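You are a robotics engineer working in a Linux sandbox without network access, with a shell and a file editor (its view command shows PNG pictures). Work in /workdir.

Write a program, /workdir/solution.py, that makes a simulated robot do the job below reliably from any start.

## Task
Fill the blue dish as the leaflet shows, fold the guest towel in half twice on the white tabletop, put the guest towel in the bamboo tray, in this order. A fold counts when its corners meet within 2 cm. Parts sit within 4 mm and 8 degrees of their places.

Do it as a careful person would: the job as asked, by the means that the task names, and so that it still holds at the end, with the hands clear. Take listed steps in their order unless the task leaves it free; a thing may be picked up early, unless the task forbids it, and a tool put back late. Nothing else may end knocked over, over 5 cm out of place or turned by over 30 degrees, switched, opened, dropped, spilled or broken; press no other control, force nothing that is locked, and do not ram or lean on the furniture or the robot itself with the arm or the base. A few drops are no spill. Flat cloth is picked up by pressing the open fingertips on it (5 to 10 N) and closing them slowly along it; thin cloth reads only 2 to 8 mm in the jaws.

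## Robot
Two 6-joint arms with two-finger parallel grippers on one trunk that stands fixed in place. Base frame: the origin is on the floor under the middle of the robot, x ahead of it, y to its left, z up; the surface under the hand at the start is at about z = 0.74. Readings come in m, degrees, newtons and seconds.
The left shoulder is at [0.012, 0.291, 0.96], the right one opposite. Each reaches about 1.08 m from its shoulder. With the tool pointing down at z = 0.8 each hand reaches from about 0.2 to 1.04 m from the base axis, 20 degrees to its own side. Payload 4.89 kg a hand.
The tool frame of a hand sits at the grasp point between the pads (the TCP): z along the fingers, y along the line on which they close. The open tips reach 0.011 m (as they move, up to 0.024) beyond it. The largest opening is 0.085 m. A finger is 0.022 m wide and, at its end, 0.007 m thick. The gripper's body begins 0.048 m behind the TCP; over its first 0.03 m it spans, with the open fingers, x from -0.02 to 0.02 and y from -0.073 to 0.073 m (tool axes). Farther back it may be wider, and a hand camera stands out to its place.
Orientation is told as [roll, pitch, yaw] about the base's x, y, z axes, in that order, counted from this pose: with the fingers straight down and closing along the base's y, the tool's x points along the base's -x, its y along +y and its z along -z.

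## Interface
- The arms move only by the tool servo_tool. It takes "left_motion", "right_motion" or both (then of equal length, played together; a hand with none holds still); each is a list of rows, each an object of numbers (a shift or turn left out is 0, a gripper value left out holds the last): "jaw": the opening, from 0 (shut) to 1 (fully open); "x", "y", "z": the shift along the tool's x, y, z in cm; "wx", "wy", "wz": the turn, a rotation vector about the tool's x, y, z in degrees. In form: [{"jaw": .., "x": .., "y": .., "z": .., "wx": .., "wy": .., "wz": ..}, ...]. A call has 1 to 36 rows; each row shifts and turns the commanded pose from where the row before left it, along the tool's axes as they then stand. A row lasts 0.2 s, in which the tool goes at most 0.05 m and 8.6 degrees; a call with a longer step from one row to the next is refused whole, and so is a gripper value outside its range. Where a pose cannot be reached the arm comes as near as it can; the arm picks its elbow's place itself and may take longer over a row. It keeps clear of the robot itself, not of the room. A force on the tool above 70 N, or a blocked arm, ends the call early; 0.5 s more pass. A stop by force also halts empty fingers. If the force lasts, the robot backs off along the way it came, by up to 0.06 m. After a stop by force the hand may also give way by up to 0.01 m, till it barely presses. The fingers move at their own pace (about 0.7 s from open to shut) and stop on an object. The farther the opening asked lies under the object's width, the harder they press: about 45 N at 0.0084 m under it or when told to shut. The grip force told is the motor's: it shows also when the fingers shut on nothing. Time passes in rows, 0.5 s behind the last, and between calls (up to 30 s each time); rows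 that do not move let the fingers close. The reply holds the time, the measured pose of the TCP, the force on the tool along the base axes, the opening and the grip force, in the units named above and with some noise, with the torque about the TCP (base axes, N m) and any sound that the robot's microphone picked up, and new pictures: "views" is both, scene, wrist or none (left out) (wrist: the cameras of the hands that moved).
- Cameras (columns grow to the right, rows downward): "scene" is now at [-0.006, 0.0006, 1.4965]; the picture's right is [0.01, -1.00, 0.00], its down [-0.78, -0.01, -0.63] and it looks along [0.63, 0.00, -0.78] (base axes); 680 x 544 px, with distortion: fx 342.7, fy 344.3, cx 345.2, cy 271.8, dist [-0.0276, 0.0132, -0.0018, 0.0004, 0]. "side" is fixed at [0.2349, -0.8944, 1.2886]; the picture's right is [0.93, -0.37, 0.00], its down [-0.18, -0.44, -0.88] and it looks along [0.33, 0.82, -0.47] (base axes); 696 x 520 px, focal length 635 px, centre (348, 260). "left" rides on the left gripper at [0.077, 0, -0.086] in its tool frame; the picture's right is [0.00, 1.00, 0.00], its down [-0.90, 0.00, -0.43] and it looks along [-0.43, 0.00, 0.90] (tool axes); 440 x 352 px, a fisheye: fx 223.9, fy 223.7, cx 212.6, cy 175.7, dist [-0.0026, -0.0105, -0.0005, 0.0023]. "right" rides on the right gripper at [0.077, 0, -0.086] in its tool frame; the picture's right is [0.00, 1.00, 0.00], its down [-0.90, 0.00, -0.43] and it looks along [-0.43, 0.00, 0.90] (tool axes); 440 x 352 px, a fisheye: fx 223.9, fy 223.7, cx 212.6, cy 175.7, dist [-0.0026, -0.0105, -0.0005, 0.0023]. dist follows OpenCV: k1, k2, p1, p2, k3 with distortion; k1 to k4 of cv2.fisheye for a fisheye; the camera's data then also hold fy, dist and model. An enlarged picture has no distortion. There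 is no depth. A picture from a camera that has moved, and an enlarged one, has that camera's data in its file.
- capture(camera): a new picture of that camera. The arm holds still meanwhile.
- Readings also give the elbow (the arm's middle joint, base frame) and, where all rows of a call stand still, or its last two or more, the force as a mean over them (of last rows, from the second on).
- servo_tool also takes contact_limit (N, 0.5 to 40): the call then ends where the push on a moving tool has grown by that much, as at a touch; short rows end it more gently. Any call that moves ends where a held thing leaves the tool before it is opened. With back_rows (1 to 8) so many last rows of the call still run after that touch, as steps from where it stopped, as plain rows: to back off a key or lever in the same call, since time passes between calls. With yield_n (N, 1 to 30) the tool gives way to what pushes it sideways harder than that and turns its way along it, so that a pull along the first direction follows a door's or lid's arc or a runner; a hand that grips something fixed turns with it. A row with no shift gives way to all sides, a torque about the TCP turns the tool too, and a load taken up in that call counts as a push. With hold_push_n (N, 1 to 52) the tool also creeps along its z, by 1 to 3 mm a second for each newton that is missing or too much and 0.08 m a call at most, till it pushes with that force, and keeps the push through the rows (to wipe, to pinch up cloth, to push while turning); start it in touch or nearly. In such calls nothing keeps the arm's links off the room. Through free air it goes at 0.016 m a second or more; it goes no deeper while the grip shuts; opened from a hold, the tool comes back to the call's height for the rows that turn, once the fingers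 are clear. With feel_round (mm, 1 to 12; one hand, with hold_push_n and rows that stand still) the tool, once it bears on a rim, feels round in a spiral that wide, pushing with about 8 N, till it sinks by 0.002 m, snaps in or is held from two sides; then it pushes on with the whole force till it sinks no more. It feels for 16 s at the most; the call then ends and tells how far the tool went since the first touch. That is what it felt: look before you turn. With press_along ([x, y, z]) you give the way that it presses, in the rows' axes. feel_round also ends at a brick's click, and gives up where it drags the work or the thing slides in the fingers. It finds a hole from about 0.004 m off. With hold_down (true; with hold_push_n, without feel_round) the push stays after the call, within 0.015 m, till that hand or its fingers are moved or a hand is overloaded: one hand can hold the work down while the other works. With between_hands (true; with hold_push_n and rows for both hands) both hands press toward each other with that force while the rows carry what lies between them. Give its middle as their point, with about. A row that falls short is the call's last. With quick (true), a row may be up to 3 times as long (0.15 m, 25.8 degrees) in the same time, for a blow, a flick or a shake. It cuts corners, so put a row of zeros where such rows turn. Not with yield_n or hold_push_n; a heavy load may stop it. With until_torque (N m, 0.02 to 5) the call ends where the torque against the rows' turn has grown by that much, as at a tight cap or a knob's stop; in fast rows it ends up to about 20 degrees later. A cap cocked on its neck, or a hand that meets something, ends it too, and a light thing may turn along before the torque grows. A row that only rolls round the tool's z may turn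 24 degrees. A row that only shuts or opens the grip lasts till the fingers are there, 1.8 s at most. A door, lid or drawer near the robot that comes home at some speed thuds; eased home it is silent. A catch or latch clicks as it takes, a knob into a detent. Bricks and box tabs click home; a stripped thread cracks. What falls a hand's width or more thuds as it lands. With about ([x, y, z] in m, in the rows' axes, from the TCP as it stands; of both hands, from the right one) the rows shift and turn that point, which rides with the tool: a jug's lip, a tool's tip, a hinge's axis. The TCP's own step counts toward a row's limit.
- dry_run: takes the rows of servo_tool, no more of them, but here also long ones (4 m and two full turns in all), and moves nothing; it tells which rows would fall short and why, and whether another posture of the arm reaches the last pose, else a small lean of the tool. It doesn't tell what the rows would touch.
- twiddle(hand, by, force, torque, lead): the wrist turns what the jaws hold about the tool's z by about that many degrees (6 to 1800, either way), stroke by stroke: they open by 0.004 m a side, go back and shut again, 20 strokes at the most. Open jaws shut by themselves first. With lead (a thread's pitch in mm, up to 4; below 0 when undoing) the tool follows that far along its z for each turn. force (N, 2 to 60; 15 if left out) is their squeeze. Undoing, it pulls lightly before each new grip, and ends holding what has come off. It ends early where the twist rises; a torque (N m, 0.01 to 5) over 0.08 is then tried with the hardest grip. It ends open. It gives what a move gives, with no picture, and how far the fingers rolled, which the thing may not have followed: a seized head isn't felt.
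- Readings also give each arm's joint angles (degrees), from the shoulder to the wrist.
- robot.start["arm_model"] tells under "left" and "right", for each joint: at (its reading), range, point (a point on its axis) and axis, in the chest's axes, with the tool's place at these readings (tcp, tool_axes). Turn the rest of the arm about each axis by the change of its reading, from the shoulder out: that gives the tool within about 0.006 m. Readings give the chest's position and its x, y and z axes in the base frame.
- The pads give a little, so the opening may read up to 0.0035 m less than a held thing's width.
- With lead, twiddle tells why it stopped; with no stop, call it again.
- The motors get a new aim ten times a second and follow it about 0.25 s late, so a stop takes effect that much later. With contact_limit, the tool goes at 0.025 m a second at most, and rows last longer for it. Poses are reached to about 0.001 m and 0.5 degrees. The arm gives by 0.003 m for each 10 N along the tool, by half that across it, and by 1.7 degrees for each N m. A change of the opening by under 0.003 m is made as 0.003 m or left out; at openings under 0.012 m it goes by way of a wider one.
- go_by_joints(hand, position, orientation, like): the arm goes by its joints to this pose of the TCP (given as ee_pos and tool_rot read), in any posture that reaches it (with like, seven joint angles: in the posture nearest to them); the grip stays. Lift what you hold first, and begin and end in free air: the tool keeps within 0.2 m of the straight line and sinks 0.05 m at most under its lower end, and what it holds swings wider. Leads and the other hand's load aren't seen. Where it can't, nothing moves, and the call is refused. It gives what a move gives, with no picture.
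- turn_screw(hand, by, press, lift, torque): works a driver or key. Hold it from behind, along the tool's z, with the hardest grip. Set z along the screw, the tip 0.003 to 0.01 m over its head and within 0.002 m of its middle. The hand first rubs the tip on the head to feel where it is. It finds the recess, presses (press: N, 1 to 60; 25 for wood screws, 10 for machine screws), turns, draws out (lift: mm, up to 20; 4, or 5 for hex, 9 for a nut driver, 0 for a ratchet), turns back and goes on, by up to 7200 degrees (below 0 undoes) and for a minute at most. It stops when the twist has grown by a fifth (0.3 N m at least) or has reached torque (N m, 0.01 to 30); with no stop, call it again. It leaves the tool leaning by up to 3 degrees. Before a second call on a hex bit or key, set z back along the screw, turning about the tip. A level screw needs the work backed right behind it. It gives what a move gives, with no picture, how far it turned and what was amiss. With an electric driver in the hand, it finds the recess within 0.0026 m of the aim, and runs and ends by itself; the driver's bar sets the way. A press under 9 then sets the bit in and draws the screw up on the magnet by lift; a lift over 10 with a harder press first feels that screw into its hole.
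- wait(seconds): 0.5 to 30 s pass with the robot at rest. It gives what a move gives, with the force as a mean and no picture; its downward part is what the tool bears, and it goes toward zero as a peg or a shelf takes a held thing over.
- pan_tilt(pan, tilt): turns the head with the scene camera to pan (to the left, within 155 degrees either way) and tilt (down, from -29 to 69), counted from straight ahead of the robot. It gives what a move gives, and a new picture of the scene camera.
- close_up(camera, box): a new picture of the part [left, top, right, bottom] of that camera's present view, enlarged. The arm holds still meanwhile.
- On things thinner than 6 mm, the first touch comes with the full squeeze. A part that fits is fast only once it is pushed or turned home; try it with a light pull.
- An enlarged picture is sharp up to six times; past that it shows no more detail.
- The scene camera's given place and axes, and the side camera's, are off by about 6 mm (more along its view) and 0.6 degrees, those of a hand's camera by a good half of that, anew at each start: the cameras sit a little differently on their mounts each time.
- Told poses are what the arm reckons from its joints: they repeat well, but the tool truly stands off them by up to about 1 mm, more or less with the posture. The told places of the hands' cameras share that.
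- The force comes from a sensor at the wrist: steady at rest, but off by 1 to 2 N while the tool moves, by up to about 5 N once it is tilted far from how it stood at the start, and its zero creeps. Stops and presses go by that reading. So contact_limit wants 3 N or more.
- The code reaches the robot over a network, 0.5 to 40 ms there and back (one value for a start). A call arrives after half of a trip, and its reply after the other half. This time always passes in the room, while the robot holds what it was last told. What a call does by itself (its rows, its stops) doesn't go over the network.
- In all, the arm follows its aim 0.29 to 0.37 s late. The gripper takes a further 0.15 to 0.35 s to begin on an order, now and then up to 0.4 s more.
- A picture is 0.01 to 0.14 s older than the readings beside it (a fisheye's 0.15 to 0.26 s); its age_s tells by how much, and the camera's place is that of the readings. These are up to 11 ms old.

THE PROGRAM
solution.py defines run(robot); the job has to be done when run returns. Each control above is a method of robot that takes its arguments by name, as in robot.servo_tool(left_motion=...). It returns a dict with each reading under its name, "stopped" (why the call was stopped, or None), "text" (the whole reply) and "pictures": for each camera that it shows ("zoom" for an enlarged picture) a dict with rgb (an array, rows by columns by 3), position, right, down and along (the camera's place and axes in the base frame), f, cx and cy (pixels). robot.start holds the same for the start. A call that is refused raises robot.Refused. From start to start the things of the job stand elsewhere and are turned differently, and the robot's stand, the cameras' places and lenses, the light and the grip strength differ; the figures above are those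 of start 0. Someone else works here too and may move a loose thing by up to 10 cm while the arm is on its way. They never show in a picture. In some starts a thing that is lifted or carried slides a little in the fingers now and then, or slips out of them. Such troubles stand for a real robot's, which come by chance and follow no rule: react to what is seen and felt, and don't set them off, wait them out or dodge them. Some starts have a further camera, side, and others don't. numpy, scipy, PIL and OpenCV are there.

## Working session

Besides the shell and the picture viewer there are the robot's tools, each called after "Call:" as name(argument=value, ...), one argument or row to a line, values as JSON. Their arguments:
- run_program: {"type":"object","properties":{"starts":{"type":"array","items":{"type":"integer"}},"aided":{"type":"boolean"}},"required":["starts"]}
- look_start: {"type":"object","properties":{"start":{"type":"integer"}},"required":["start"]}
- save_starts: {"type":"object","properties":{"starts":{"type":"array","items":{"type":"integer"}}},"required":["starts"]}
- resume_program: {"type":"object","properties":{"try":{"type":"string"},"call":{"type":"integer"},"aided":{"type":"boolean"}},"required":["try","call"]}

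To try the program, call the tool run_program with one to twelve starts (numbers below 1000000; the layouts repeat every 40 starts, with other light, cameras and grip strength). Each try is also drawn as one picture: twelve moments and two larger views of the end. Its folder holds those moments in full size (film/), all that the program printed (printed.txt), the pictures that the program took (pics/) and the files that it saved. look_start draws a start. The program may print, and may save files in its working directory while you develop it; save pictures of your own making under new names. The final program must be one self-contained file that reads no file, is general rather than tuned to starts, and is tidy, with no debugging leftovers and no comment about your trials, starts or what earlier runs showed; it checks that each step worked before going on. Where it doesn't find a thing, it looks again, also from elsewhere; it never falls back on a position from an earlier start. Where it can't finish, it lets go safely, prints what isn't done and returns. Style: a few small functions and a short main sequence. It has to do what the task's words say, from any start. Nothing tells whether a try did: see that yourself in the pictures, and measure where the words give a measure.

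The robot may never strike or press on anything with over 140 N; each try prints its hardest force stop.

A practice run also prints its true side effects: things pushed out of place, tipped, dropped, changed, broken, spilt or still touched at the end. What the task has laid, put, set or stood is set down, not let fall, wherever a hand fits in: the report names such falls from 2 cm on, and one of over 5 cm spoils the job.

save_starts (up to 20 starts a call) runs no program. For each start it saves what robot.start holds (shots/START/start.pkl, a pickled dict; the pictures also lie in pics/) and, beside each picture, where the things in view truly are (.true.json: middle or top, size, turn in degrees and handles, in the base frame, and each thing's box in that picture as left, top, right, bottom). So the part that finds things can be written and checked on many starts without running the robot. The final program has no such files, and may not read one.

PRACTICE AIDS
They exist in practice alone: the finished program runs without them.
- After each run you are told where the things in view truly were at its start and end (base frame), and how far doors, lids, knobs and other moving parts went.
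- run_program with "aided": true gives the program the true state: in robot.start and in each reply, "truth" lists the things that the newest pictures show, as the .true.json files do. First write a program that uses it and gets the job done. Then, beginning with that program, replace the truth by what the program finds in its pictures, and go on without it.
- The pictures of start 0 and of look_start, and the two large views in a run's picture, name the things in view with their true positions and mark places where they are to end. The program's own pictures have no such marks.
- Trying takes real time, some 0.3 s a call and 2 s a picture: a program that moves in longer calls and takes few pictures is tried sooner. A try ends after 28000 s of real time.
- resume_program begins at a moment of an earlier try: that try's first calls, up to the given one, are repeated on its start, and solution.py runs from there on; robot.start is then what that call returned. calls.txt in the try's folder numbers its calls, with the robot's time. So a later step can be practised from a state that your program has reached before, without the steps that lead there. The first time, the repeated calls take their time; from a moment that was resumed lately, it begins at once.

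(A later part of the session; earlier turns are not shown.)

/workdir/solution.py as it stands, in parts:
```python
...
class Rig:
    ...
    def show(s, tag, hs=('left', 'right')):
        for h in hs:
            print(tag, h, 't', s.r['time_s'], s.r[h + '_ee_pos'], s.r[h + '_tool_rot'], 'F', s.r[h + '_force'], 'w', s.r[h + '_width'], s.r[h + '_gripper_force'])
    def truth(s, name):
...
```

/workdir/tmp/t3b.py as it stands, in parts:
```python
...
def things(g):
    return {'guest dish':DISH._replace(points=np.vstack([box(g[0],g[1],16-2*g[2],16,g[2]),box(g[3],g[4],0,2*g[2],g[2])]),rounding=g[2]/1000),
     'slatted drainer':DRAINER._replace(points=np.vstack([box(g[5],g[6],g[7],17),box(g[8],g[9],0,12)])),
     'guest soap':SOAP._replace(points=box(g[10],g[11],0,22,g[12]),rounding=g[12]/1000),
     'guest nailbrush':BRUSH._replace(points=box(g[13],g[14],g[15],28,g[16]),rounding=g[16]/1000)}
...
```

View /workdir/tmp/m0.png

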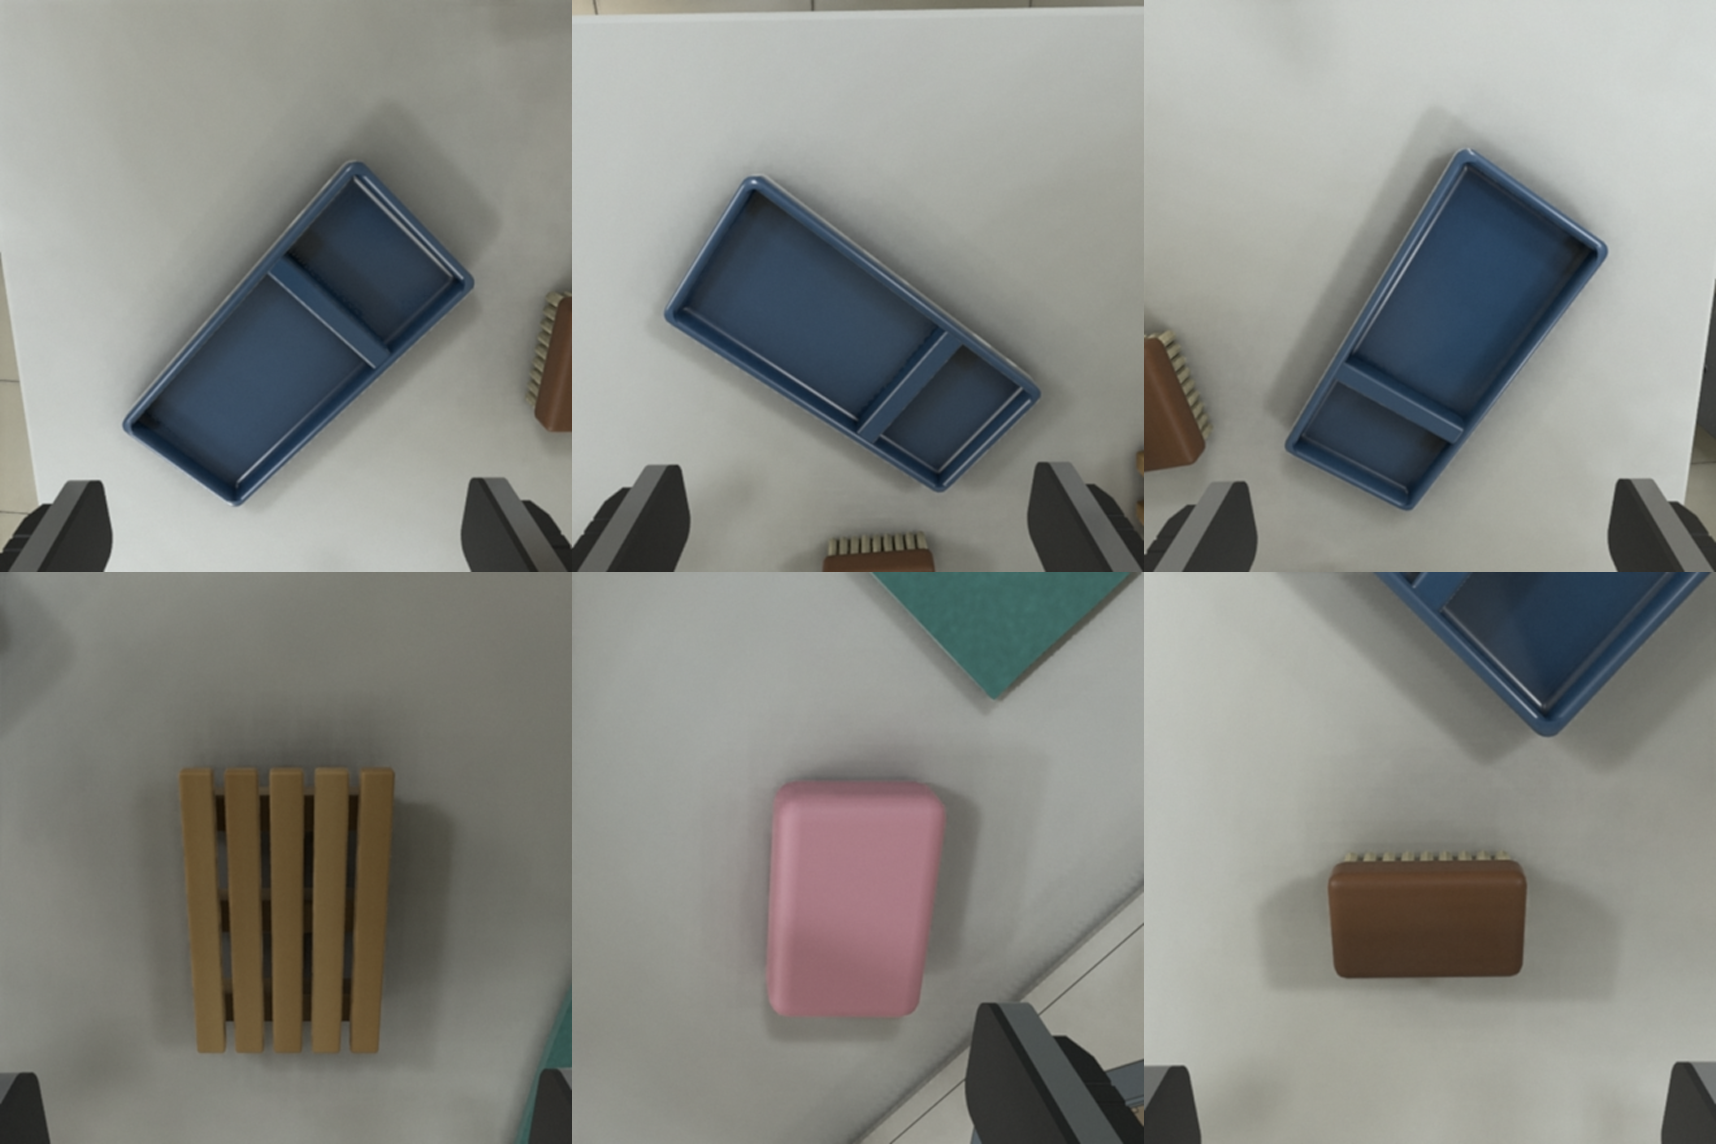

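```bash
cd /workdir; cp src/b_vision.py tmp/b_vision_old.py
cat > src/a_head.py <<'EOF'
"""Fill the soap dish, fold the guest towel twice and lay it in the bamboo tray."""
from collections import namedtuple

import cv2
import numpy as np
from scipy.optimize import least_squares
from scipy.spatial.transform import Rotation

TABLE = 0.74
UP = np.array([0.0, 0.0, 1.0])


class Failed(Exception):
    """A step could not be done."""


# ---------------------------------------------------------------- geometry

def unit(v):
    return np.asarray(v, float) / np.linalg.norm(v)


def distance(a, b):
    """The distance as seen from above."""
    return np.hypot(a[0] - b[0], a[1] - b[1])


def heading(v):
    return np.degrees(np.arctan2(v[1], v[0]))


def direction(yaw):
    return np.array([np.cos(np.radians(yaw)), np.sin(np.radians(yaw)), 0.0])


def turn(rotation_vector):
    return Rotation.from_rotvec(rotation_vector, degrees=True).as_matrix()


def half_turn(yaw):
    """The same line as yaw, told between -90 and 90 degrees."""
    return (yaw + 90) % 180 - 90


def at(point, height):
    """The point at that height over the table."""
    return np.array([point[0], point[1], TABLE + height])


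def box(length, width, low, high, rounding=0.0):
    """Centres of the corner roundings of a box that is given in millimetres."""
    x, y = length / 2 - rounding, width / 2 - rounding
    return np.array([(i, j, k) for i in (-x, x) for j in (-y, y) for k in (low + rounding, high - rounding)]) / 1000

EOF
cat > src/b_vision.py <<'EOF'

# ---------------------------------------------------------------- things

# hues and chroma tell a thing's colour against the table's white; points, swollen by rounding, span its outline.
Thing = namedtuple("Thing", "name hues chroma points rounding")
# A thing's pose: yaw in degrees, lift is the height of its foot over the table.
Pose = namedtuple("Pose", "x y yaw lift", defaults=[0.0])

DISH = Thing("dish", (105, 160), 0.13, np.vstack([box(143, 65.7, 8, 16, 3.6), box(143, 63, 0, 8, 3.6)]), 0.0036)
DRAINER = Thing("drainer", (-75, -51), 0.22, np.vstack([box(84.4, 54.3, 13.5, 17), box(69, 54.3, 0, 13)]), 0.0)
SOAP = Thing("soap", (-15, 40), 0.14, box(67.6, 43.4, 0, 22, 5), 0.005)
BRUSH = Thing("nailbrush", (-53, -22), 0.18, box(31.5, 53.5, 12, 28, 4.2), 0.0042)
TRAY = Thing("tray", (-75, -48), 0.22, box(320, 230, 0, 22, 5), 0.005)
TOWEL = Thing("towel", (165, 205), 0.15, box(277, 421, 0, 5), 0.0)


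def size(thing):
    """Length, width and height of the top."""
    return thing.points.max(0) * [2, 2, 1] + np.array([2, 2, 1]) * thing.rounding


def placed(points, pose):
    return np.asarray(points) @ turn(UP * pose.yaw).T + at(pose, pose.lift)


# ---------------------------------------------------------------- pictures

SIDES = np.array([direction(yaw)[:2] for yaw in range(0, 360, 6)])


def project(picture, points):
    """Pixels and depths of points in a picture without distortion."""
    offset = np.asarray(points) - picture["position"]
    depth = offset @ picture["along"]
    plane = np.stack([offset @ picture["right"], offset @ picture["down"]], -1) / depth[..., None]
    return plane * picture["f"] + [picture["cx"], picture["cy"]], depth


def on_level(picture, pixels, height):
    """Where the rays through pixels meet the level at that height over the table."""
    plane = (np.asarray(pixels, float) - [picture["cx"], picture["cy"]]) / picture["f"]
    rays = plane @ np.array([picture["right"], picture["down"]]) + picture["along"]
    return picture["position"] + rays * ((TABLE + height - picture["position"][2]) / rays[..., 2:])


def tints(rgb):
    """Hue and chroma of each pixel against the white of the table."""
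    logs = np.log(cv2.GaussianBlur(rgb.astype(np.float32), (0, 0), 1.2) + 4)
    tint = logs[..., [0, 2]] - logs[..., [1]]
    pale = (np.abs(tint - [0.04, -0.08]) < [0.13, 0.17]).all(-1)
    if pale.any():
        tint -= np.median(tint[pale & (logs[..., 1] >= np.median(logs[..., 1][pale]))], 0)
    return np.degrees(np.arctan2(tint[..., 1], tint[..., 0])), np.hypot(tint[..., 0], tint[..., 1])


def outlines(picture, thing):
    """The outlines, in pixels, of all patches in the thing's colour, the largest first."""
    hue, chroma = tints(picture["rgb"])
    low, high = thing.hues
    mask = (((hue - low) % 360 < high - low) & (chroma > thing.chroma)).astype(np.uint8)
    mask = cv2.morphologyEx(mask, cv2.MORPH_OPEN, np.ones((3, 3), np.uint8))
    gap = int(0.003 * picture["f"] / (picture["position"][2] - TABLE)) * 2 + 1
    mask = cv2.morphologyEx(mask, cv2.MORPH_CLOSE, np.ones((gap, gap), np.uint8))
    found = cv2.findContours(mask, cv2.RETR_EXTERNAL, cv2.CHAIN_APPROX_NONE)[0]
    return [outline[:, 0] for outline in sorted(found, key=cv2.contourArea, reverse=True) if cv2.contourArea(outline) > 40]


def misfit(picture, hull, thing, pose):
    """By how many pixels a patch's hull stands out from the thing's shape on every side."""
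    pixels, depth = project(picture, placed(thing.points, pose))
    return (hull @ SIDES.T).max(0) - (pixels @ SIDES.T + (thing.rounding * picture["f"] / depth)[:, None]).max(0)


def fit(picture, hull, thing, guess, free=3):
    """The pose near guess in which the thing, hidden in part or not, shows this hull, and the share of sides that match."""
    def misfits(values):
        gaps = misfit(picture, hull, thing, Pose(*values, *guess[free:]))
        return np.where(gaps > 0, gaps, -2 * np.log1p(np.abs(gaps) / 2))
    result = least_squares(misfits, guess[:free], x_scale=[0.001, 0.001, 1, 0.001][:free], max_nfev=40)
    result = least_squares(misfits, result.x, x_scale=[0.001, 0.001, 1, 0.001][:free], max_nfev=40, loss="cauchy", f_scale=1.5)
    return Pose(*result.x, *guess[free:]), np.exp(-(result.fun / 2.5) ** 2).mean()


Sighting = namedtuple("Sighting", "pose match hull")


def sightings(picture, thing, guess=None, free=3):
    """All patches that may be the thing or a part of it, the best match first."""
    lift = guess.lift if guess else 0.0
    found = []
    for outline in outlines(picture, thing):
        hull = cv2.convexHull(outline)[:, 0]
        flat = on_level(picture, hull, lift + thing.points[:, 2].mean())[:, :2].astype(np.float32)
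        if (0.1 if guess else 0.5) < cv2.contourArea(flat) / size(thing)[:2].prod() < 2.5:
            (x, y), _, yaw = cv2.minAreaRect(flat)
            for start in [Pose(x, y, yaw, lift), Pose(x, y, yaw + 90, lift)] + [guess] * bool(guess):
                pose, match = fit(picture, hull, thing, start, free)
                ahead = guess.yaw if guess else 0
                found.append(Sighting(pose._replace(yaw=ahead + half_turn(pose.yaw - ahead)), match, hull))
    return sorted(found, key=lambda sighting: -sighting.match)


def corrected(picture, error):
    """The picture with its camera shifted (mm) and turned (degrees) along the camera's own axes."""
    axes = np.array([picture["right"], picture["down"], picture["along"]], float)
    right, down, along = turn(error[3:]).T @ axes
    return dict(picture, position=picture["position"] + error[:3] @ axes / 1000, right=right, down=down, along=along)


def mount_error(views, thing, pose):
    """The camera's error on its mount that makes all (picture, hull) views of a thing agree, and the misfit left."""
    def misfits(values):
        gaps = [misfit(corrected(picture, values[3:]), hull, thing, Pose(*values[:3])) for picture, hull in views]
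        return np.concatenate([*gaps, values[3:] / [2, 2, 3, 0.15, 0.15, 0.15]])
    result = least_squares(misfits, [*pose[:3]] + [0] * 6, x_scale=[0.001, 0.001] + [1] * 7, loss="soft_l1", f_scale=1.5)
    return result.x[3:], np.abs(result.fun[:-6]).mean()


def divider_side(picture, dish):
    """Above 0 if the dish's divider lies ahead of its middle, below 0 if behind."""
    along, across = np.meshgrid(np.arange(-40, 40.1, 0.5), np.arange(-18, 18.1, 1.0))
    pixels = project(picture, placed(np.stack([along, across, 0 * along + 14], -1) / 1000, dish))[0]
    grey = cv2.remap(picture["rgb"].mean(-1).astype(np.float32), pixels.astype(np.float32), None, cv2.INTER_LINEAR)
    edges = np.abs(np.diff(np.log(np.median(grey, 0) + 4)))
    return edges[-56:].sum() - edges[:56].sum()

EOF
cat > tmp/t1.py <<'EOF'
import pickle,glob,time
for f in ['a_head','b_vision']: exec(open(f'/workdir/src/{f}.py').read())
np.set_printoptions(precision=2,suppress=True,linewidth=200)
TH={'guest dish':DISH,'slatted drainer':DRAINER,'guest soap':SOAP,'guest nailbrush':BRUSH,'bamboo tray':TRAY}
def err(p,t,off=0):
    c=t.get('centre',t.get('top')); return '(%.1f %.1f %.1f)'%((p.x-c[0])*1000,(p.y-c[1])*1000,half_turn(p.yaw-t['yaw']+off))
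for f in sorted(glob.glob('/workdir/runs/008_*/data.pkl')):
    d=pickle.load(open(f,'rb')); T=d['T']; print(f); t0=time.time()
    E={}
    for h,n in [('right','guest dish'),('left','bamboo tray')]:
        V=[];P=[]
        for x in d['D']:
            if x['tag']==n:
                p,m,o=sightings(x['pic'],TH[n])[0]; V.append((x['pic'],o)); P.append(p); print('%.2f'%m,end=' ')
        E[h],m=mount_error(V,TH[n],P[0]); print('  ',h,E[h],'%.2f'%m)
    s=''
    for x in d['D']:
        if x['tag'] in TH:
            pic=corrected(x['pic'],E[x['hand']]); n=x['tag']
            S=sightings(pic,TH[n])
            if not S: s+=' '+n+' NONE'; continue
            p,m,o=S[0]; s+=' %s %s m%.2f l%.1f'%(TH[n].name[:3],err(p,T[n],90*(n=='bamboo tray')),m,1000*fit(pic,o,TH[n],p,4)[0].lift)
    print(s)
    pic=[x for x in d['D'] if x['tag']=='table'][0]['pic']
    for n in TH: print(' ',n,[(err(p,T[n],90*(n=='bamboo tray')),round(float(m),2)) for p,m,o in sightings(pic,TH[n])[:3]],end='')
    print(pic['f'],time.time()-t0)
EOF
python3 tmp/t1.py
```

```text
/workdir/runs/008_start12/data.pkl
0.94 0.97 0.86    right [ 1.16 -1.02  1.24 -0.42 -0.03 -0.02] 0.39
0.87 0.86 0.85    left [ 0.53  3.03  4.55 -0.17  0.09  0.03] 0.36
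 dis (-0.5 -0.7 -0.4) m0.97 l-0.1 tra (-0.0 0.2 0.3) m0.97 l-0.1 dis (-0.4 -0.9 -0.4) m0.98 l-0.3 tra (0.1 0.6 0.3) m0.98 l0.3 dis (-0.5 -0.7 -0.2) m0.96 l0.6 tra (0.3 0.2 0.2) m0.97 l0.2 dra (-1.2 -1.8 -0.4) m0.98 l-0.4 soa (1.1 -0.6 -0.6) m0.87 l-0.6 nai (-1.6 -0.3 0.0) m0.98 l-0.0
  guest dish [('(542.3 176.1 59.1)', 0.84), ('(542.3 176.1 59.1)', 0.84), ('(-17.7 0.1 -1.5)', 0.81)]  slatted drainer [('(780.7 95.8 18.8)', 0.85), ('(783.1 92.2 -65.5)', 0.82), ('(-17.8 4.7 -6.7)', 0.75)]  guest soap [('(-27.5 6.3 -3.1)', 0.94), ('(609.0 2.3 17.3)', 0.93), ('(609.0 1.2 -82.7)', 0.89)]  guest nailbrush [('(435.4 38.8 61.8)', 0.92), ('(-20.2 3.3 -3.2)', 0.9), ('(-20.2 3.3 -3.2)', 0.9)]  bamboo tray [('(-1.8 1.1 -0.6)', 0.9), ('(-8.2 -8.4 -74.6)', 0.47)]420.7 0.8340485095977783
/workdir/runs/008_start13/data.pkl
0.64 0.50 0.56    right [-1.78 -1.16  4.54 -0.26  0.08  0.06] 0.46
0.52 0.51 0.55    left [-0.55 -5.    6.26 -0.11  0.13  0.05] 0.48
 dis (0.7 -0.4 0.0) m0.95 l-0.6 tra (0.4 -0.3 -0.2) m0.97 l0.0 dis (0.7 -0.4 0.2) m0.94 l0.6 tra (-0.0 0.8 -0.3) m0.98 l0.1 dis (0.7 -0.4 0.1) m0.97 l0.3 tra (1.0 0.2 -0.5) m0.97 l0.2 dra (-0.3 -0.1 0.4) m0.97 l-0.0 soa (0.6 -0.1 -0.8) m0.86 l1.1 nai (-0.4 -0.4 0.1) m0.96 l0.9
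  guest dish [('(-4.9 -19.8 1.1)', 0.97), ('(-4.9 -19.8 1.1)', 0.97), ('(735.8 283.3 -41.5)', 0.93)]  slatted drainer [('(683.3 0.3 -37.0)', 0.84), ('(690.1 -5.8 70.6)', 0.77), ('(-1.5 -18.9 3.3)', 0.76)]  guest soap [('(-7.7 -16.7 -1.5)', 0.98), ('(187.4 26.3 -42.0)', 0.95), ('(527.9 -53.2 -83.9)', 0.95)]  guest nailbrush [('(317.7 98.2 -15.7)', 0.92), ('(321.1 98.3 -66.8)', 0.88), ('(-7.7 -17.4 7.2)', 0.87)]  bamboo tray [('(-9.4 -22.3 1.4)', 0.74), ('(-22.7 -40.5 -76.0)', 0.44)]456.2 0.7929484844207764
/workdir/runs/008_start17/data.pkl
0.90 0.95 0.97    right [ 1.36 -0.48 -0.09 -0.56  0.09  0.08] 0.72
0.96 0.98 0.96    left [ 0.27  0.35  1.17 -0.82 -0.05 -0.03] 0.90
 dis (1.3 0.4 -0.2) m0.96 l-0.5 tra (0.6 -1.5 -0.4) m0.98 l-0.1 dis (1.0 -0.6 0.0) m0.98 l0.2 tra (-2.5 -0.7 0.1) m0.99 l-0.2 dis (0.7 0.3 0.3) m0.98 l0.4 tra (0.3 -0.0 -0.0) m0.97 l0.4 dra (0.7 -1.1 0.1) m0.97 l-0.1 soa (1.2 -0.6 0.4) m0.94 l1.0 nai (0.8 -1.2 0.1) m0.97 l-0.6
  guest dish [('(7.2 -0.8 -0.6)', 0.94), ('(7.2 -0.8 -0.6)', 0.94), ('(704.9 -0.8 -30.4)', 0.84)]  slatted drainer [('(622.2 29.7 -26.8)', 0.82), ('(10.8 -5.4 3.6)', 0.79), ('(624.1 21.7 85.7)', 0.78)]  guest soap [('(7.9 -0.6 0.8)', 0.97), ('(7.9 -0.6 1.7)', 0.97), ('(518.2 -342.5 -31.6)', 0.93)]  guest nailbrush [('(294.8 -119.1 23.8)', 0.87), ('(294.8 -119.1 23.8)', 0.87), ('(6.4 -0.3 13.0)', 0.87)]  bamboo tray [('(11.3 9.1 0.0)', 0.98), ('(12.1 9.6 -70.8)', 0.5)]437.3 0.7000868320465088
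/workdir/runs/008_start4/data.pkl
0.76 0.72 0.73    right [-0.69 -2.54 -4.76 -0.28 -0.02 -0.01] 0.51
0.94 0.96 0.95    left [ 3.49  1.01  1.84 -0.08  0.08  0.02] 0.35
 dis (1.0 -0.9 -0.2) m0.96 l0.5 tra (0.2 -0.7 -0.0) m0.97 l0.3 dis (1.2 -0.9 0.1) m0.98 l-0.5 tra (0.0 -0.8 0.1) m0.98 l0.2 dis (1.1 -1.1 0.4) m0.97 l0.1 tra (0.2 -0.7 0.2) m0.97 l-0.1 dra (1.2 0.1 -0.5) m0.94 l-1.1 soa (2.4 -0.1 -0.3) m0.95 l-0.0 nai (-0.9 -1.9 0.5) m0.99 l0.1
  guest dish [('(13.5 -8.4 -2.2)', 0.91), ('(13.5 -8.4 -2.2)', 0.91), ('(786.7 111.6 52.0)', 0.84)]  slatted drainer [('(712.4 -148.5 43.5)', 0.86), ('(714.5 -148.5 -25.7)', 0.83), ('(16.5 -5.8 1.1)', 0.82)]  guest soap [('(15.0 -8.0 -0.3)', 0.98), ('(624.1 -301.6 -54.4)', 0.92), ('(623.8 -301.8 19.0)', 0.9)]  guest nailbrush [('(389.4 89.8 -1.4)', 0.94), ('(11.5 -8.4 6.8)', 0.9), ('(11.5 -8.4 6.8)', 0.9)]  bamboo tray [('(15.0 -1.2 0.1)', 0.96), ('(13.0 -4.5 -71.5)', 0.49)]450.3 0.741706371307373
/workdir/runs/008_start5/data.pkl
0.72 0.77 0.76    right [-0.63 -2.79 -4.88 -0.23 -0.   -0.  ] 0.43
0.85 0.82 0.82    left [ 1.44  0.33 -4.84  0.13 -0.   -0.01] 0.41
 dis (0.0 -0.8 1.1) m0.97 l-0.3 tra (0.6 -0.2 -0.0) m0.98 l0.3 dis (-0.3 -1.2 1.1) m0.97 l0.4 tra (-0.5 -0.4 -0.3) m0.98 l-0.1 dis (-0.2 -0.7 1.2) m0.98 l0.0 tra (0.4 0.3 -0.2) m0.98 l-0.2 dra (0.3 -0.6 0.2) m0.93 l-1.2 soa (0.3 0.8 -0.5) m0.97 l-0.2 nai (-0.7 -2.3 0.7) m0.98 l-0.7
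  guest dish [('(4.2 -0.4 0.6)', 0.94), ('(4.2 -0.4 0.6)', 0.94), ('(716.8 195.6 -2.5)', 0.84)]  slatted drainer [('(711.2 -132.9 -52.3)', 0.82), ('(713.3 -130.8 63.5)', 0.78), ('(7.6 -0.7 -7.6)', 0.75)]  guest soap [('(-0.9 2.8 -0.3)', 0.97), ('(201.2 -254.1 -26.2)', 0.87), ('(201.2 -254.1 -31.4)', 0.87)]  guest nailbrush [('(0.0 3.3 13.0)', 0.87), ('(0.0 3.3 13.0)', 0.87), ('(324.1 32.5 47.7)', 0.82)]  bamboo tray [('(0.3 -0.9 1.5)', 0.83), ('(-13.0 -19.7 -76.1)', 0.45)]467.6 0.9056634902954102
/workdir/runs/008_start7/data.pkl
0.70 0.76 0.75    right [-0.22  1.53 -2.85 -0.33 -0.05 -0.02] 0.51
0.86 0.82 0.85    left [ 3.67  1.95  4.19 -0.08  0.13  0.05] 0.36
 dis (1.0 0.6 -0.6) m0.96 l-0.4 tra (0.5 -0.7 -0.2) m0.98 l-0.3 dis (0.7 0.2 -0.5) m0.94 l0.6 tra (-0.2 -0.6 -0.3) m0.98 l0.5 dis (0.7 0.7 -0.3) m0.98 l0.0 tra (0.5 -0.3 -0.4) m0.98 l-0.1 dra (1.4 1.9 -0.5) m0.95 l-0.7 soa (1.2 0.1 0.9) m0.75 l1.3 nai (1.7 0.1 0.3) m0.90 l1.9
  guest dish [('(-1.5 9.0 0.5)', 0.87), ('(-1.5 9.0 0.5)', 0.87), ('(744.8 182.4 -17.5)', 0.82)]  slatted drainer [('(-1.5 12.4 7.8)', 0.81), ('(553.3 -47.9 39.8)', 0.78), ('(559.8 -46.2 -27.6)', 0.71)]  guest soap [('(641.0 -319.0 -28.7)', 0.92), ('(-3.2 9.3 3.2)', 0.9), ('(-3.2 9.3 3.2)', 0.9)]  guest nailbrush [('(-3.1 11.3 0.8)', 0.92), ('(-3.1 11.3 0.8)', 0.92), ('(335.8 -130.9 14.0)', 0.89)]  bamboo tray [('(0.9 17.1 0.4)', 0.95), ('(-4.5 9.4 -72.8)', 0.47)]407.8 0.8983602523803711
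```

```bash
cd /workdir
cat > src/c_rig.py <<'EOF'

# ---------------------------------------------------------------- arms

# A hand's pose is [x, y, z, yaw, lean x, lean y]: the fingers point down and, by lean degrees, along x and y.
HANDS = ("left", "right")
ARM_BASES = {"left": (0.06, 0.42), "right": (0.06, -0.42)}
PARKED = {"left": [0.42, 0.62, 1.1, 0, 0, 0], "right": [0.42, -0.62, 1.1, 0, 0, 0]}
WRIST_REACH = 0.905
HAND_LENGTH = 0.26
OPEN = 0.085


def tool_axes(pose):
    return turn(np.cross([*pose[4:], 0], UP)) @ turn(UP * pose[3]) @ np.diag([-1.0, 1.0, -1.0])


def hand_pose(readings, hand):
    axes = Rotation.from_euler("xyz", readings[hand + "_tool_rot"], degrees=True).as_matrix()
    lean = -axes[:2, 2] / max(np.hypot(*axes[:2, 2]), 1e-9) * np.degrees(np.arccos(min(axes[2, 2], 1)))
    yaw = heading(turn(np.cross(UP, [*lean, 0])) @ axes[:, 0])
    return np.array([*readings[hand + "_ee_pos"], yaw, *lean])


def finger_length(opening):
    """How far the fingertips stand out beyond the TCP."""
    return np.interp(opening, [0, 0.02, 0.04, 0.055, 0.07, OPEN], [0.0236, 0.024, 0.0222, 0.0198, 0.0161, 0.0106])


def aim(hand, tips, yaw, opening, lean=(0, 0)):
    """The hand's pose with its fingertips there, leaning further if the arm's reach demands it."""
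    lean = np.array(lean[:2], float)
    outward = tips[:2] - tool_axes([0, 0, 0, 0, *lean])[:2, 2] * HAND_LENGTH - ARM_BASES[hand]
    lean += unit(outward) * np.degrees(max(0, np.linalg.norm(outward) - WRIST_REACH) / HAND_LENGTH)
    pose = np.array([*tips, yaw, *lean])
    return shifted(pose, -tool_axes(pose)[:, 2] * finger_length(opening))


def shifted(pose, shift):
    return pose + np.array([*shift, 0, 0, 0])


def rows_along(poses):
    """The rows of servo_tool that lead from the first pose through the others."""
    rows = []
    for here, there in zip(poses, poses[1:]):
        axes = tool_axes(here)
        twist = Rotation.from_matrix(axes.T @ tool_axes(there)).as_rotvec(degrees=True)
        rows.append(dict(zip(("x", "y", "z", "wx", "wy", "wz"), map(float, [*(there - here)[:3] @ axes * 100, *twist]))))
    return rows


class Rig:
    """The robot with its newest readings and what it has learnt about its cameras."""

    def __init__(self, robot):
        self.robot = robot
        self.readings = dict(robot.start)
        self.mount_errors = {camera: np.zeros(6) for camera in (*HANDS, "scene")}

    def pose(self, hand):
        return hand_pose(self.readings, hand)

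    def opening(self, hand):
        return self.readings[hand + "_width"]

    def tips(self, hand):
        pose = self.pose(hand)
        return pose[:3] + tool_axes(pose)[:, 2] * finger_length(self.opening(hand))

    def servo(self, rows, **options):
        """Play the rows of each hand; a stop that was not asked for is a failure."""
        for first in range(0, len(next(iter(rows.values()))), 36):
            reply = self.robot.servo_tool(**{hand + "_motion": rows[hand][first:first + 36] for hand in rows}, **options)
            self.readings.update(reply)
            if reply["stopped"] and "contact_limit" not in options:
                raise Failed(reply["stopped"])

    def follow(self, paths, **options):
        self.servo({hand: rows_along([self.pose(hand), *path]) + [{}] for hand, path in paths.items()}, **options)

    def move(self, goals, step=0.04, **options):
        """Take the hands straight to their goals, step metres a row at most."""
        ways = np.array([goal - self.pose(hand) for hand, goal in goals.items()])
        rows = int(max(np.linalg.norm(ways[:, :3], axis=1).max() / step, np.linalg.norm(ways[:, 3:], axis=1).max() / 7.5)) + 1
        self.follow({hand: np.linspace(self.pose(hand), goal, rows + 1)[1:] for hand, goal in goals.items()}, **options)

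    def shift(self, hands, shift, step=0.02, **options):
        self.move({hand: shifted(self.pose(hand), shift) for hand in hands}, step, **options)

    def feel_down(self, hand, depth):
        """Sink gently by depth or until something is touched, and ease off again."""
        count = min(int(depth / 0.0015) + 1, 35)
        path = [shifted(self.pose(hand), -UP * sunk) for sunk in [*np.linspace(0, depth, count + 1), depth - 0.001]]
        self.servo({hand: rows_along(path)}, contact_limit=4, back_rows=1)

    def grip(self, hands, opening, rows=1):
        self.servo({hand: [{"jaw": float(width / OPEN)} for width in np.linspace(self.opening(hand), opening, rows + 1)[1:].clip(0, OPEN)]
                    + [{}] for hand in hands})

    def rise(self, hands, height):
        for hand in hands:
            if self.tips(hand)[2] < TABLE + height - 0.005:
                self.shift([hand], UP * (TABLE + height - self.tips(hand)[2]))

    def park(self, hands=HANDS):
        self.rise(hands, 0.12)
        self.move({hand: np.array(PARKED[hand], float) for hand in hands})

    def look(self, camera, centre, radius):
        """An enlarged picture of a round patch of the table."""
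        lens = self.robot.start["pictures"][camera]
        rim = centre + np.array([direction(yaw) for yaw in range(0, 360, 15)]) * radius
        if camera in HANDS:
            then, now = hand_pose(self.robot.start, camera), self.pose(camera)
            rim = (rim - now[:3]) @ tool_axes(now) @ tool_axes(then).T + then[:3]
        x, y, z = np.array([lens["right"], lens["down"], lens["along"]]) @ (rim - lens["position"]).T
        spread = np.arctan2(np.hypot(x, y), z) / np.hypot(x, y) if camera in HANDS else 1 / np.maximum(z, 0.01)
        pixels = (np.array([x, y]).T * spread[:, None] * lens["f"] + [lens["cx"], lens["cy"]]).clip(0, lens["rgb"].shape[1::-1])
        reply = self.robot.close_up(camera=camera, box=[int(edge) for edge in (*pixels.min(0), *pixels.max(0))])
        return corrected(reply["pictures"]["zoom"], self.mount_errors[camera])

EOF
cat > src/d_find.py <<'EOF'

# ---------------------------------------------------------------- finding things

def survey(rig, thing, tray=None):
    """The thing's rough pose from the scene camera. It lies in a row with the tray; the leaflet's pictures stand behind."""
    centre, radius = (at((tray.x + 0.1, tray.y - 0.4), 0), 0.66) if tray else (at((0.8, 0), 0), 0.9)
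    for attempt in range(2):
        rig.park()
        if attempt:
            rig.shift(HANDS, [-0.1, 0, 0.1])
        for pose, match, _ in sightings(rig.look("scene", centre, radius), thing):
            if match > 0.55 and (abs(pose.x - tray.x) < 0.26 and abs(pose.y - centre[1]) < 0.66 if tray else pose.x > 0.3):
                return pose
    raise Failed(f"the {thing.name} is not to be seen")


def hover(rig, hand, thing, pose, yaw):
    """Hold the open hand over the thing and take a picture of it."""
    length = size(thing)[0]
    rig.move({hand: aim(hand, at(pose, max(0.11, 0.75 * length)), yaw, OPEN)})
    return rig.look(hand, at(pose, pose.lift + 0.01), length / 2 + max(0.04, 0.22 * length))


def locate(rig, hand, thing, guess, tray, free=3):
    """The thing's exact pose from close above; it is sought anew if it is not near the guess."""
    for _ in range(5):
        seen = sightings(hover(rig, hand, thing, guess, half_turn(guess.yaw)), thing, guess, free)
        if not seen or seen[0].match < 0.25:
            guess = survey(rig, thing, tray)
            continue
        pose, match, _ = seen[0]
        if match > 0.7 and distance(pose, guess) < 0.012:
            return pose
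        guess = pose
    raise Failed(f"the {thing.name} cannot be made out")


def calibrate(rig, hand, thing, guess, tray):
    """Learn how the hand's camera sits on its mount by viewing a thing from three sides; returns the thing's pose."""
    for _ in range(3):
        views = []
        for yaw in (0, -80, 80):
            picture = hover(rig, hand, thing, guess, yaw)
            seen = sightings(picture, thing, guess)
            if seen and seen[0].match > 0.25:
                views.append((picture, seen[0].hull))
                guess = seen[0].pose
        if len(views) < 3:
            guess = survey(rig, thing, tray)
            continue
        error, rest = mount_error(views, thing, guess)
        if rest < 1.2:
            rig.mount_errors[hand] = error
            return locate(rig, hand, thing, guess, tray)
    raise Failed(f"the views of the {thing.name} do not agree")

EOF
cat > src/e_dish.py <<'EOF'

# ---------------------------------------------------------------- the dish

# In the leaflet's order: where each part sits along the dish and over the table, and how deep the fingers take it.
Part = namedtuple("Part", "thing along lift depth")
PARTS = (Part(DRAINER, -0.0234, 0.0035, 0.009), Part(SOAP, -0.0234, 0.0205, 0.016), Part(BRUSH, 0.0484, 0.0035, 0.012))
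CARRY_LIFT = 0.048


def seat(part, dish):
    return Pose(*placed([part.along, 0, 0], dish)[:2], dish.yaw, part.lift)


def pick(rig, part, pose):
    """Take the part across its width and lift it just clear of the other things."""
    _, width, height = size(part.thing)
    goal = aim("right", at(pose, pose.lift + height - part.depth), half_turn(pose.yaw), width)
    rig.grip(["right"], width + 0.012)
    rig.move({"right": shifted(goal, UP * 0.04)})
    rig.move({"right": shifted(goal, UP * (part.depth + 0.002))}, 0.015)
    rig.feel_down("right", rig.pose("right")[2] - goal[2] + 0.001)
    rig.grip(["right"], width - 0.010, rows=4)
    if abs(rig.opening("right") - width + 0.001) > 0.004:
        raise Failed(f"the {part.thing.name} is not in the fingers")
    rig.shift(["right"], UP * (CARRY_LIFT - pose.lift), 0.012)


def line_up(rig, part, dish, tray):
    """Bring the held part over its seat, by sight of both; returns the part's pose and the dish's."""
    _, width, height = size(part.thing)
    for _ in range(4):
        goal, yaw = seat(part, dish), half_turn(dish.yaw)
        rig.move({"right": aim("right", at(goal, CARRY_LIFT + height - part.depth), yaw, width)}, 0.025)
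        picture = rig.look("right", at(goal, 0.02) - direction(yaw) * 0.02, 0.13)
        held = sightings(picture, part.thing, goal._replace(lift=CARRY_LIFT), free=4)
        if not held or held[0].match < 0.5 or rig.opening("right") < width - 0.005:
            raise Failed(f"the {part.thing.name} has slipped")
        seen = sightings(picture, DISH, dish)
        if not seen:
            raise Failed("the dish is gone")
        if seen[0].match > 0.4 and distance(seen[0].pose, dish) < 0.003:
            return held[0].pose, dish
        dish = seen[0].pose
    raise Failed("the dish cannot be made out")


def set_down(rig, part, held, goal):
    """Lower the held part onto its seat and let go."""
    hand, width = rig.pose("right"), size(part.thing)[1]
    twist = half_turn(goal.yaw - held.yaw)
    over = hand.copy()
    over[:3] = at(goal, goal.lift + 0.016) + turn(UP * twist) @ (hand[:3] - at(held, held.lift))
    over[3] += twist
    rig.move({"right": np.array([*over[:2], *hand[2:3], *over[3:]])}, 0.01)
    rig.move({"right": over}, 0.008)
    rig.feel_down("right", 0.018)
    rig.grip(["right"], width + 0.010, rows=3)
    rig.shift(["right"], UP * 0.04, 0.01)
    rig.grip(["right"], OPEN)


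def is_seated(part, pose, dish):
    goal = seat(part, dish)
    return distance(pose, goal) < 0.003 and abs(half_turn(pose.yaw - goal.yaw)) < 6 and abs(pose.lift - goal.lift) < 0.004


def put_in_dish(rig, part, dish, tray):
    """Put one part in its place and check it there; returns the dish's pose."""
    pose = survey(rig, part.thing, tray)
    for _ in range(6):
        try:
            dish = locate(rig, "right", DISH, dish, tray)
            pose = locate(rig, "right", part.thing, pose, tray, free=4)
            if is_seated(part, pose, dish):
                return dish
            if abs(pose.lift) < 0.003:
                pose = locate(rig, "right", part.thing, pose._replace(lift=0.0), tray)
            pick(rig, part, pose)
            held, dish = line_up(rig, part, dish, tray)
            pose = seat(part, dish)
            set_down(rig, part, held, pose)
        except Failed as trouble:
            print("Trying again:", trouble)
            let_go(rig, "right")
    raise Failed(f"the {part.thing.name} is not in its place")


def let_go(rig, hand):
    """Set down whatever the hand may hold, open it and lift it clear."""
    if rig.readings[hand + "_gripper_force"] > 5:
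        rig.feel_down(hand, np.clip(rig.tips(hand)[2] - TABLE - 0.005, 0.001, 0.06))
    rig.grip([hand], min(rig.opening(hand) + 0.014, OPEN))
    rig.rise([hand], 0.11)
    rig.grip([hand], OPEN)


def fill_dish(rig, tray):
    dish = calibrate(rig, "right", DISH, survey(rig, DISH, tray), tray)
    if divider_side(hover(rig, "right", DISH, dish, half_turn(dish.yaw)), dish) < 0:
        dish = dish._replace(yaw=dish.yaw + 180)
    for part in PARTS:
        dish = put_in_dish(rig, part, dish, tray)

EOF
cat > dev/hooks.py <<'EOF'

import pickle, functools
np.set_printoptions(precision=3, suppress=True, linewidth=200)
LOG = []
NAMES = {'dish': 'guest dish', 'drainer': 'slatted drainer', 'soap': 'guest soap', 'nailbrush': 'guest nailbrush', 'tray': 'bamboo tray', 'towel': 'guest towel'}
TRUTH = {}
class Spy:
    def __init__(s, robot):
        s._r = robot; s.start = robot.start; s.Refused = robot.Refused; s.n = 0; s.t = 0
        for t in robot.start.get('truth', []): TRUTH[t['name']] = t
    def __getattr__(s, name):
        f = getattr(s._r, name)
        def g(**k):
            r = f(**k); s.n += 1; s.t = r.get('time_s', s.t)
            for t in r.get('truth', []) or []: TRUTH[t['name']] = t
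            if r.get('stopped'): note('  stop', r['stopped'][:90])
            return r
        return g
def note(*a):
    LOG.append(' '.join(map(str, ('#%d' % SPY.n, 't%.0f' % SPY.t) + a)))
def terr(name, p):
    t = TRUTH.get(NAMES[name])
    if not t: return '(%.4f %.4f %.1f l%.1f)' % (p.x, p.y, p.yaw, p.lift * 1000)
    c = t.get('centre', t.get('top'))
    return 'err(%.1f %.1f %.1f l%.1f)' % ((p.x - c[0]) * 1000, (p.y - c[1]) * 1000, half_turn(p.yaw - t['yaw']), p.lift * 1000 - (t['foot_top_z'][0] - TABLE) * 1000 if 'foot_top_z' in t else 0)
PICS = []
_sightings = sightings
def sightings(picture, thing, guess=None, free=3):
    r = _sightings(picture, thing, guess, free)
    if guess is not None: note('  see', thing.name, *([terr(thing.name, r[0].pose), 'm%.2f' % r[0].match, 'l%.1f' % (r[0].pose.lift * 1000)] if r else ['none']))
    PICS.append(dict(n=SPY.n, pic=picture, thing=thing.name, guess=None if guess is None else tuple(guess), free=free, truth=dict(TRUTH)))
    return r
def wrap(name):
    f = globals()[name]
    def g(rig, *a, **k):
        note(name, 'begin')
        try: r = f(rig, *a, **k)
        except Failed as e: note(name, 'FAILED', e); raise
        note(name, 'end', 'R', rig.pose('right')[:3], 'w %.1f %.1f' % (rig.opening('left') * 1000, rig.opening('right') * 1000))
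        return r
    globals()[name] = g
for _n in ['pick', 'line_up', 'set_down', 'calibrate', 'survey']: wrap(_n)
_fd = Rig.feel_down
def fd(self, hand, depth):
    z = self.tips(hand)[2]; _fd(self, hand, depth)
    note('  felt %.1f of %.1f, tips %.1f' % ((z - self.tips(hand)[2]) * 1000, depth * 1000, (self.tips(hand)[2] - TABLE) * 1000), self.readings[hand + '_force'])
Rig.feel_down = fd
def run(robot):
    global SPY
    SPY = Spy(robot)
    try: main(SPY)
    finally:
        open('log.txt', 'w').write('\n'.join(LOG) + '\n'); pickle.dump(PICS, open('pics.pkl', 'wb'))
EOF
cat > dev/m_dish.py <<'EOF'
def main(robot):
    rig = Rig(robot)
    tray = survey(rig, TRAY)
    fill_dish(rig, tray)
    rig.park()
    note(rig.mount_errors)
EOF
cat src/a_head.py src/b_vision.py src/c_rig.py src/d_find.py src/e_dish.py dev/m_dish.py dev/hooks.py > solution.py
python3 - <<'EOF'
import pickle
exec(open('/workdir/solution.py').read())
for rot in ([0,0,0],[5,-20,70],[30,10,-120]):
    p=hand_pose({'left_tool_rot':rot,'left_ee_pos':[0,0,0]},'left'); print(p, np.abs(tool_axes(p)-Rotation.from_euler('xyz',rot,degrees=True).as_matrix()@np.diag([-1,1,-1])).max(), tool_axes(p)[:,2])
print(aim('right',np.array([1.0,-.4,.75]),0,0.05)); print([size(t) for t in (DISH,DRAINER,SOAP,BRUSH,TRAY)])
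for s in range(20):
    st=pickle.load(open(f'/workdir/shots/{s}/start.pkl','rb')); print(s,list(st['pictures']),[st['pictures'][c]['rgb'].shape for c in st['pictures']],st['left_ee_pos'],st['right_ee_pos'],st['left_tool_rot'],st['head pan, tilt'])
EOF
```

```text
[ 0.  0.  0.  0. -0. -0.] 0.0 [ 0.  0. -1.]
[ 0.     0.     0.    70.882  2.028 20.491] 2.220446049250313e-16 [ 0.035  0.35  -0.936]
[   0.       0.       0.    -122.686   30.636   -7.22 ] 3.3306690738754696e-16 [ 0.508 -0.12  -0.853]
[ 0.997 -0.4    0.77   0.     7.758  0.165]
[array([0.143, 0.066, 0.016]), array([0.084, 0.054, 0.017]), array([0.068, 0.043, 0.022]), array([0.032, 0.053, 0.028]), array([0.32 , 0.23 , 0.022])]
0 ['scene', 'right', 'left', 'side'] [(544, 680, 3), (352, 440, 3), (352, 440, 3), (520, 696, 3)] [0.6445, 0.0581, 0.9777] [0.4928, -0.4464, 1.0406] [0.0, 0.0, 0.0] [0.4, 50.8]
1 ['scene', 'right', 'left', 'side'] [(544, 680, 3), (352, 440, 3), (352, 440, 3), (520, 696, 3)] [0.5845, 0.0987, 1.0273] [0.4923, -0.342, 0.9836] [0.0, 0.0, 0.1] [-0.2, 47.1]
2 ['scene', 'right', 'left', 'side'] [(544, 680, 3), (352, 440, 3), (352, 440, 3), (520, 696, 3)] [0.5502, 0.1086, 0.9785] [0.6058, -0.403, 1.0547] [0.0, 0.0, 0.0] [3.2, 50.4]
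3 ['scene', 'right', 'left', 'side'] [(544, 680, 3), (352, 440, 3), (352, 440, 3), (520, 696, 3)] [0.5525, 0.092, 1.0217] [0.6074, -0.4324, 1.0129] [0.0, 0.0, 0.0] [0.9, 47.8]
4 ['scene', 'right', 'left', 'side'] [(544, 680, 3), (352, 440, 3), (352, 440, 3), (520, 696, 3)] [0.6456, 0.0269, 0.9806] [0.5357, -0.4492, 1.0648] [0.0, 0.0, 0.0] [-4.2, 46.2]
5 ['scene', 'right', 'left', 'side'] [(544, 680, 3), (352, 440, 3), (352, 440, 3), (520, 696, 3)] [0.6, 0.2394, 1.04] [0.6274, -0.2666, 1.0242] [0.0, 0.0, 0.0] [5.3, 43.5]
6 ['scene', 'right', 'left', 'side'] [(544, 680, 3), (352, 440, 3), (352, 440, 3), (520, 696, 3)] [0.5409, 0.1477, 1.0222] [0.5548, -0.267, 1.0406] [0.0, 0.0, 0.0] [3.6, 45.4]
7 ['scene', 'right', 'left', 'side'] [(544, 680, 3), (352, 440, 3), (352, 440, 3), (520, 696, 3)] [0.628, 0.067, 1.0002] [0.4424, -0.4098, 1.0673] [0.0, 0.0, -0.1] [-4.0, 51.4]
8 ['scene', 'right', 'left', 'side'] [(544, 680, 3), (352, 440, 3), (352, 440, 3), (520, 696, 3)] [0.6021, 0.1677, 1.0781] [0.598, -0.3227, 0.9813] [0.0, 0.0, 0.0] [2.6, 47.0]
9 ['scene', 'right', 'left', 'side'] [(544, 680, 3), (352, 440, 3), (352, 440, 3), (520, 696, 3)] [0.5533, 0.0903, 1.0176] [0.5844, -0.3665, 0.9944] [0.0, 0.0, -0.1] [3.6, 46.3]
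10 ['scene', 'right', 'left', 'side'] [(544, 680, 3), (352, 440, 3), (352, 440, 3), (520, 696, 3)] [0.5572, 0.0618, 1.0599] [0.5721, -0.4029, 1.0821] [0.0, -0.1, 0.0] [-3.9, 48.1]
11 ['scene', 'right', 'left', 'side'] [(544, 680, 3), (352, 440, 3), (352, 440, 3), (520, 696, 3)] [0.6503, 0.2088, 0.9887] [0.4867, -0.3933, 0.9831] [0.1, -0.1, -0.1] [0.5, 48.1]
12 ['scene', 'right', 'left', 'side'] [(544, 680, 3), (352, 440, 3), (352, 440, 3), (520, 696, 3)] [0.5594, 0.0345, 1.0193] [0.5391, -0.4266, 0.9918] [0.0, 0.0, -0.1] [-0.6, 50.1]
13 ['scene', 'right', 'left', 'side'] [(544, 680, 3), (352, 440, 3), (352, 440, 3), (520, 696, 3)] [0.5198, 0.2094, 1.0601] [0.5109, -0.2313, 0.9893] [0.0, -0.1, -0.1] [5.9, 48.5]
14 ['scene', 'right', 'left', 'side'] [(544, 680, 3), (352, 440, 3), (352, 440, 3), (520, 696, 3)] [0.6018, 0.1426, 1.0641] [0.5966, -0.3883, 1.085] [0.0, 0.1, 0.0] [6.9, 49.4]
15 ['scene', 'right', 'left', 'side'] [(544, 680, 3), (352, 440, 3), (352, 440, 3), (520, 696, 3)] [0.5742, 0.1777, 1.0546] [0.4929, -0.3376, 1.0518] [0.0, 0.0, 0.0] [1.8, 40.6]
16 ['scene', 'right', 'left', 'side'] [(544, 680, 3), (352, 440, 3), (352, 440, 3), (520, 696, 3)] [0.6171, 0.1062, 1.0532] [0.5133, -0.3266, 1.0633] [0.0, -0.1, 0.0] [0.5, 48.7]
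17 ['scene', 'right', 'left', 'side'] [(544, 680, 3), (352, 440, 3), (352, 440, 3), (520, 696, 3)] [0.5605, 0.0186, 1.0634] [0.5798, -0.5604, 0.979] [0.0, 0.0, 0.0] [-4.0, 49.4]
18 ['scene', 'right', 'left', 'side'] [(544, 680, 3), (352, 440, 3), (352, 440, 3), (520, 696, 3)] [0.646, 0.1952, 1.0684] [0.6194, -0.3542, 0.9821] [0.0, 0.0, 0.0] [0.0, 44.5]
19 ['scene', 'right', 'left', 'side'] [(544, 680, 3), (352, 440, 3), (352, 440, 3), (520, 696, 3)] [0.6106, 0.1791, 0.9878] [0.614, -0.4931, 1.0517] [0.0, 0.0, 0.0] [3.9, 51.6]
```

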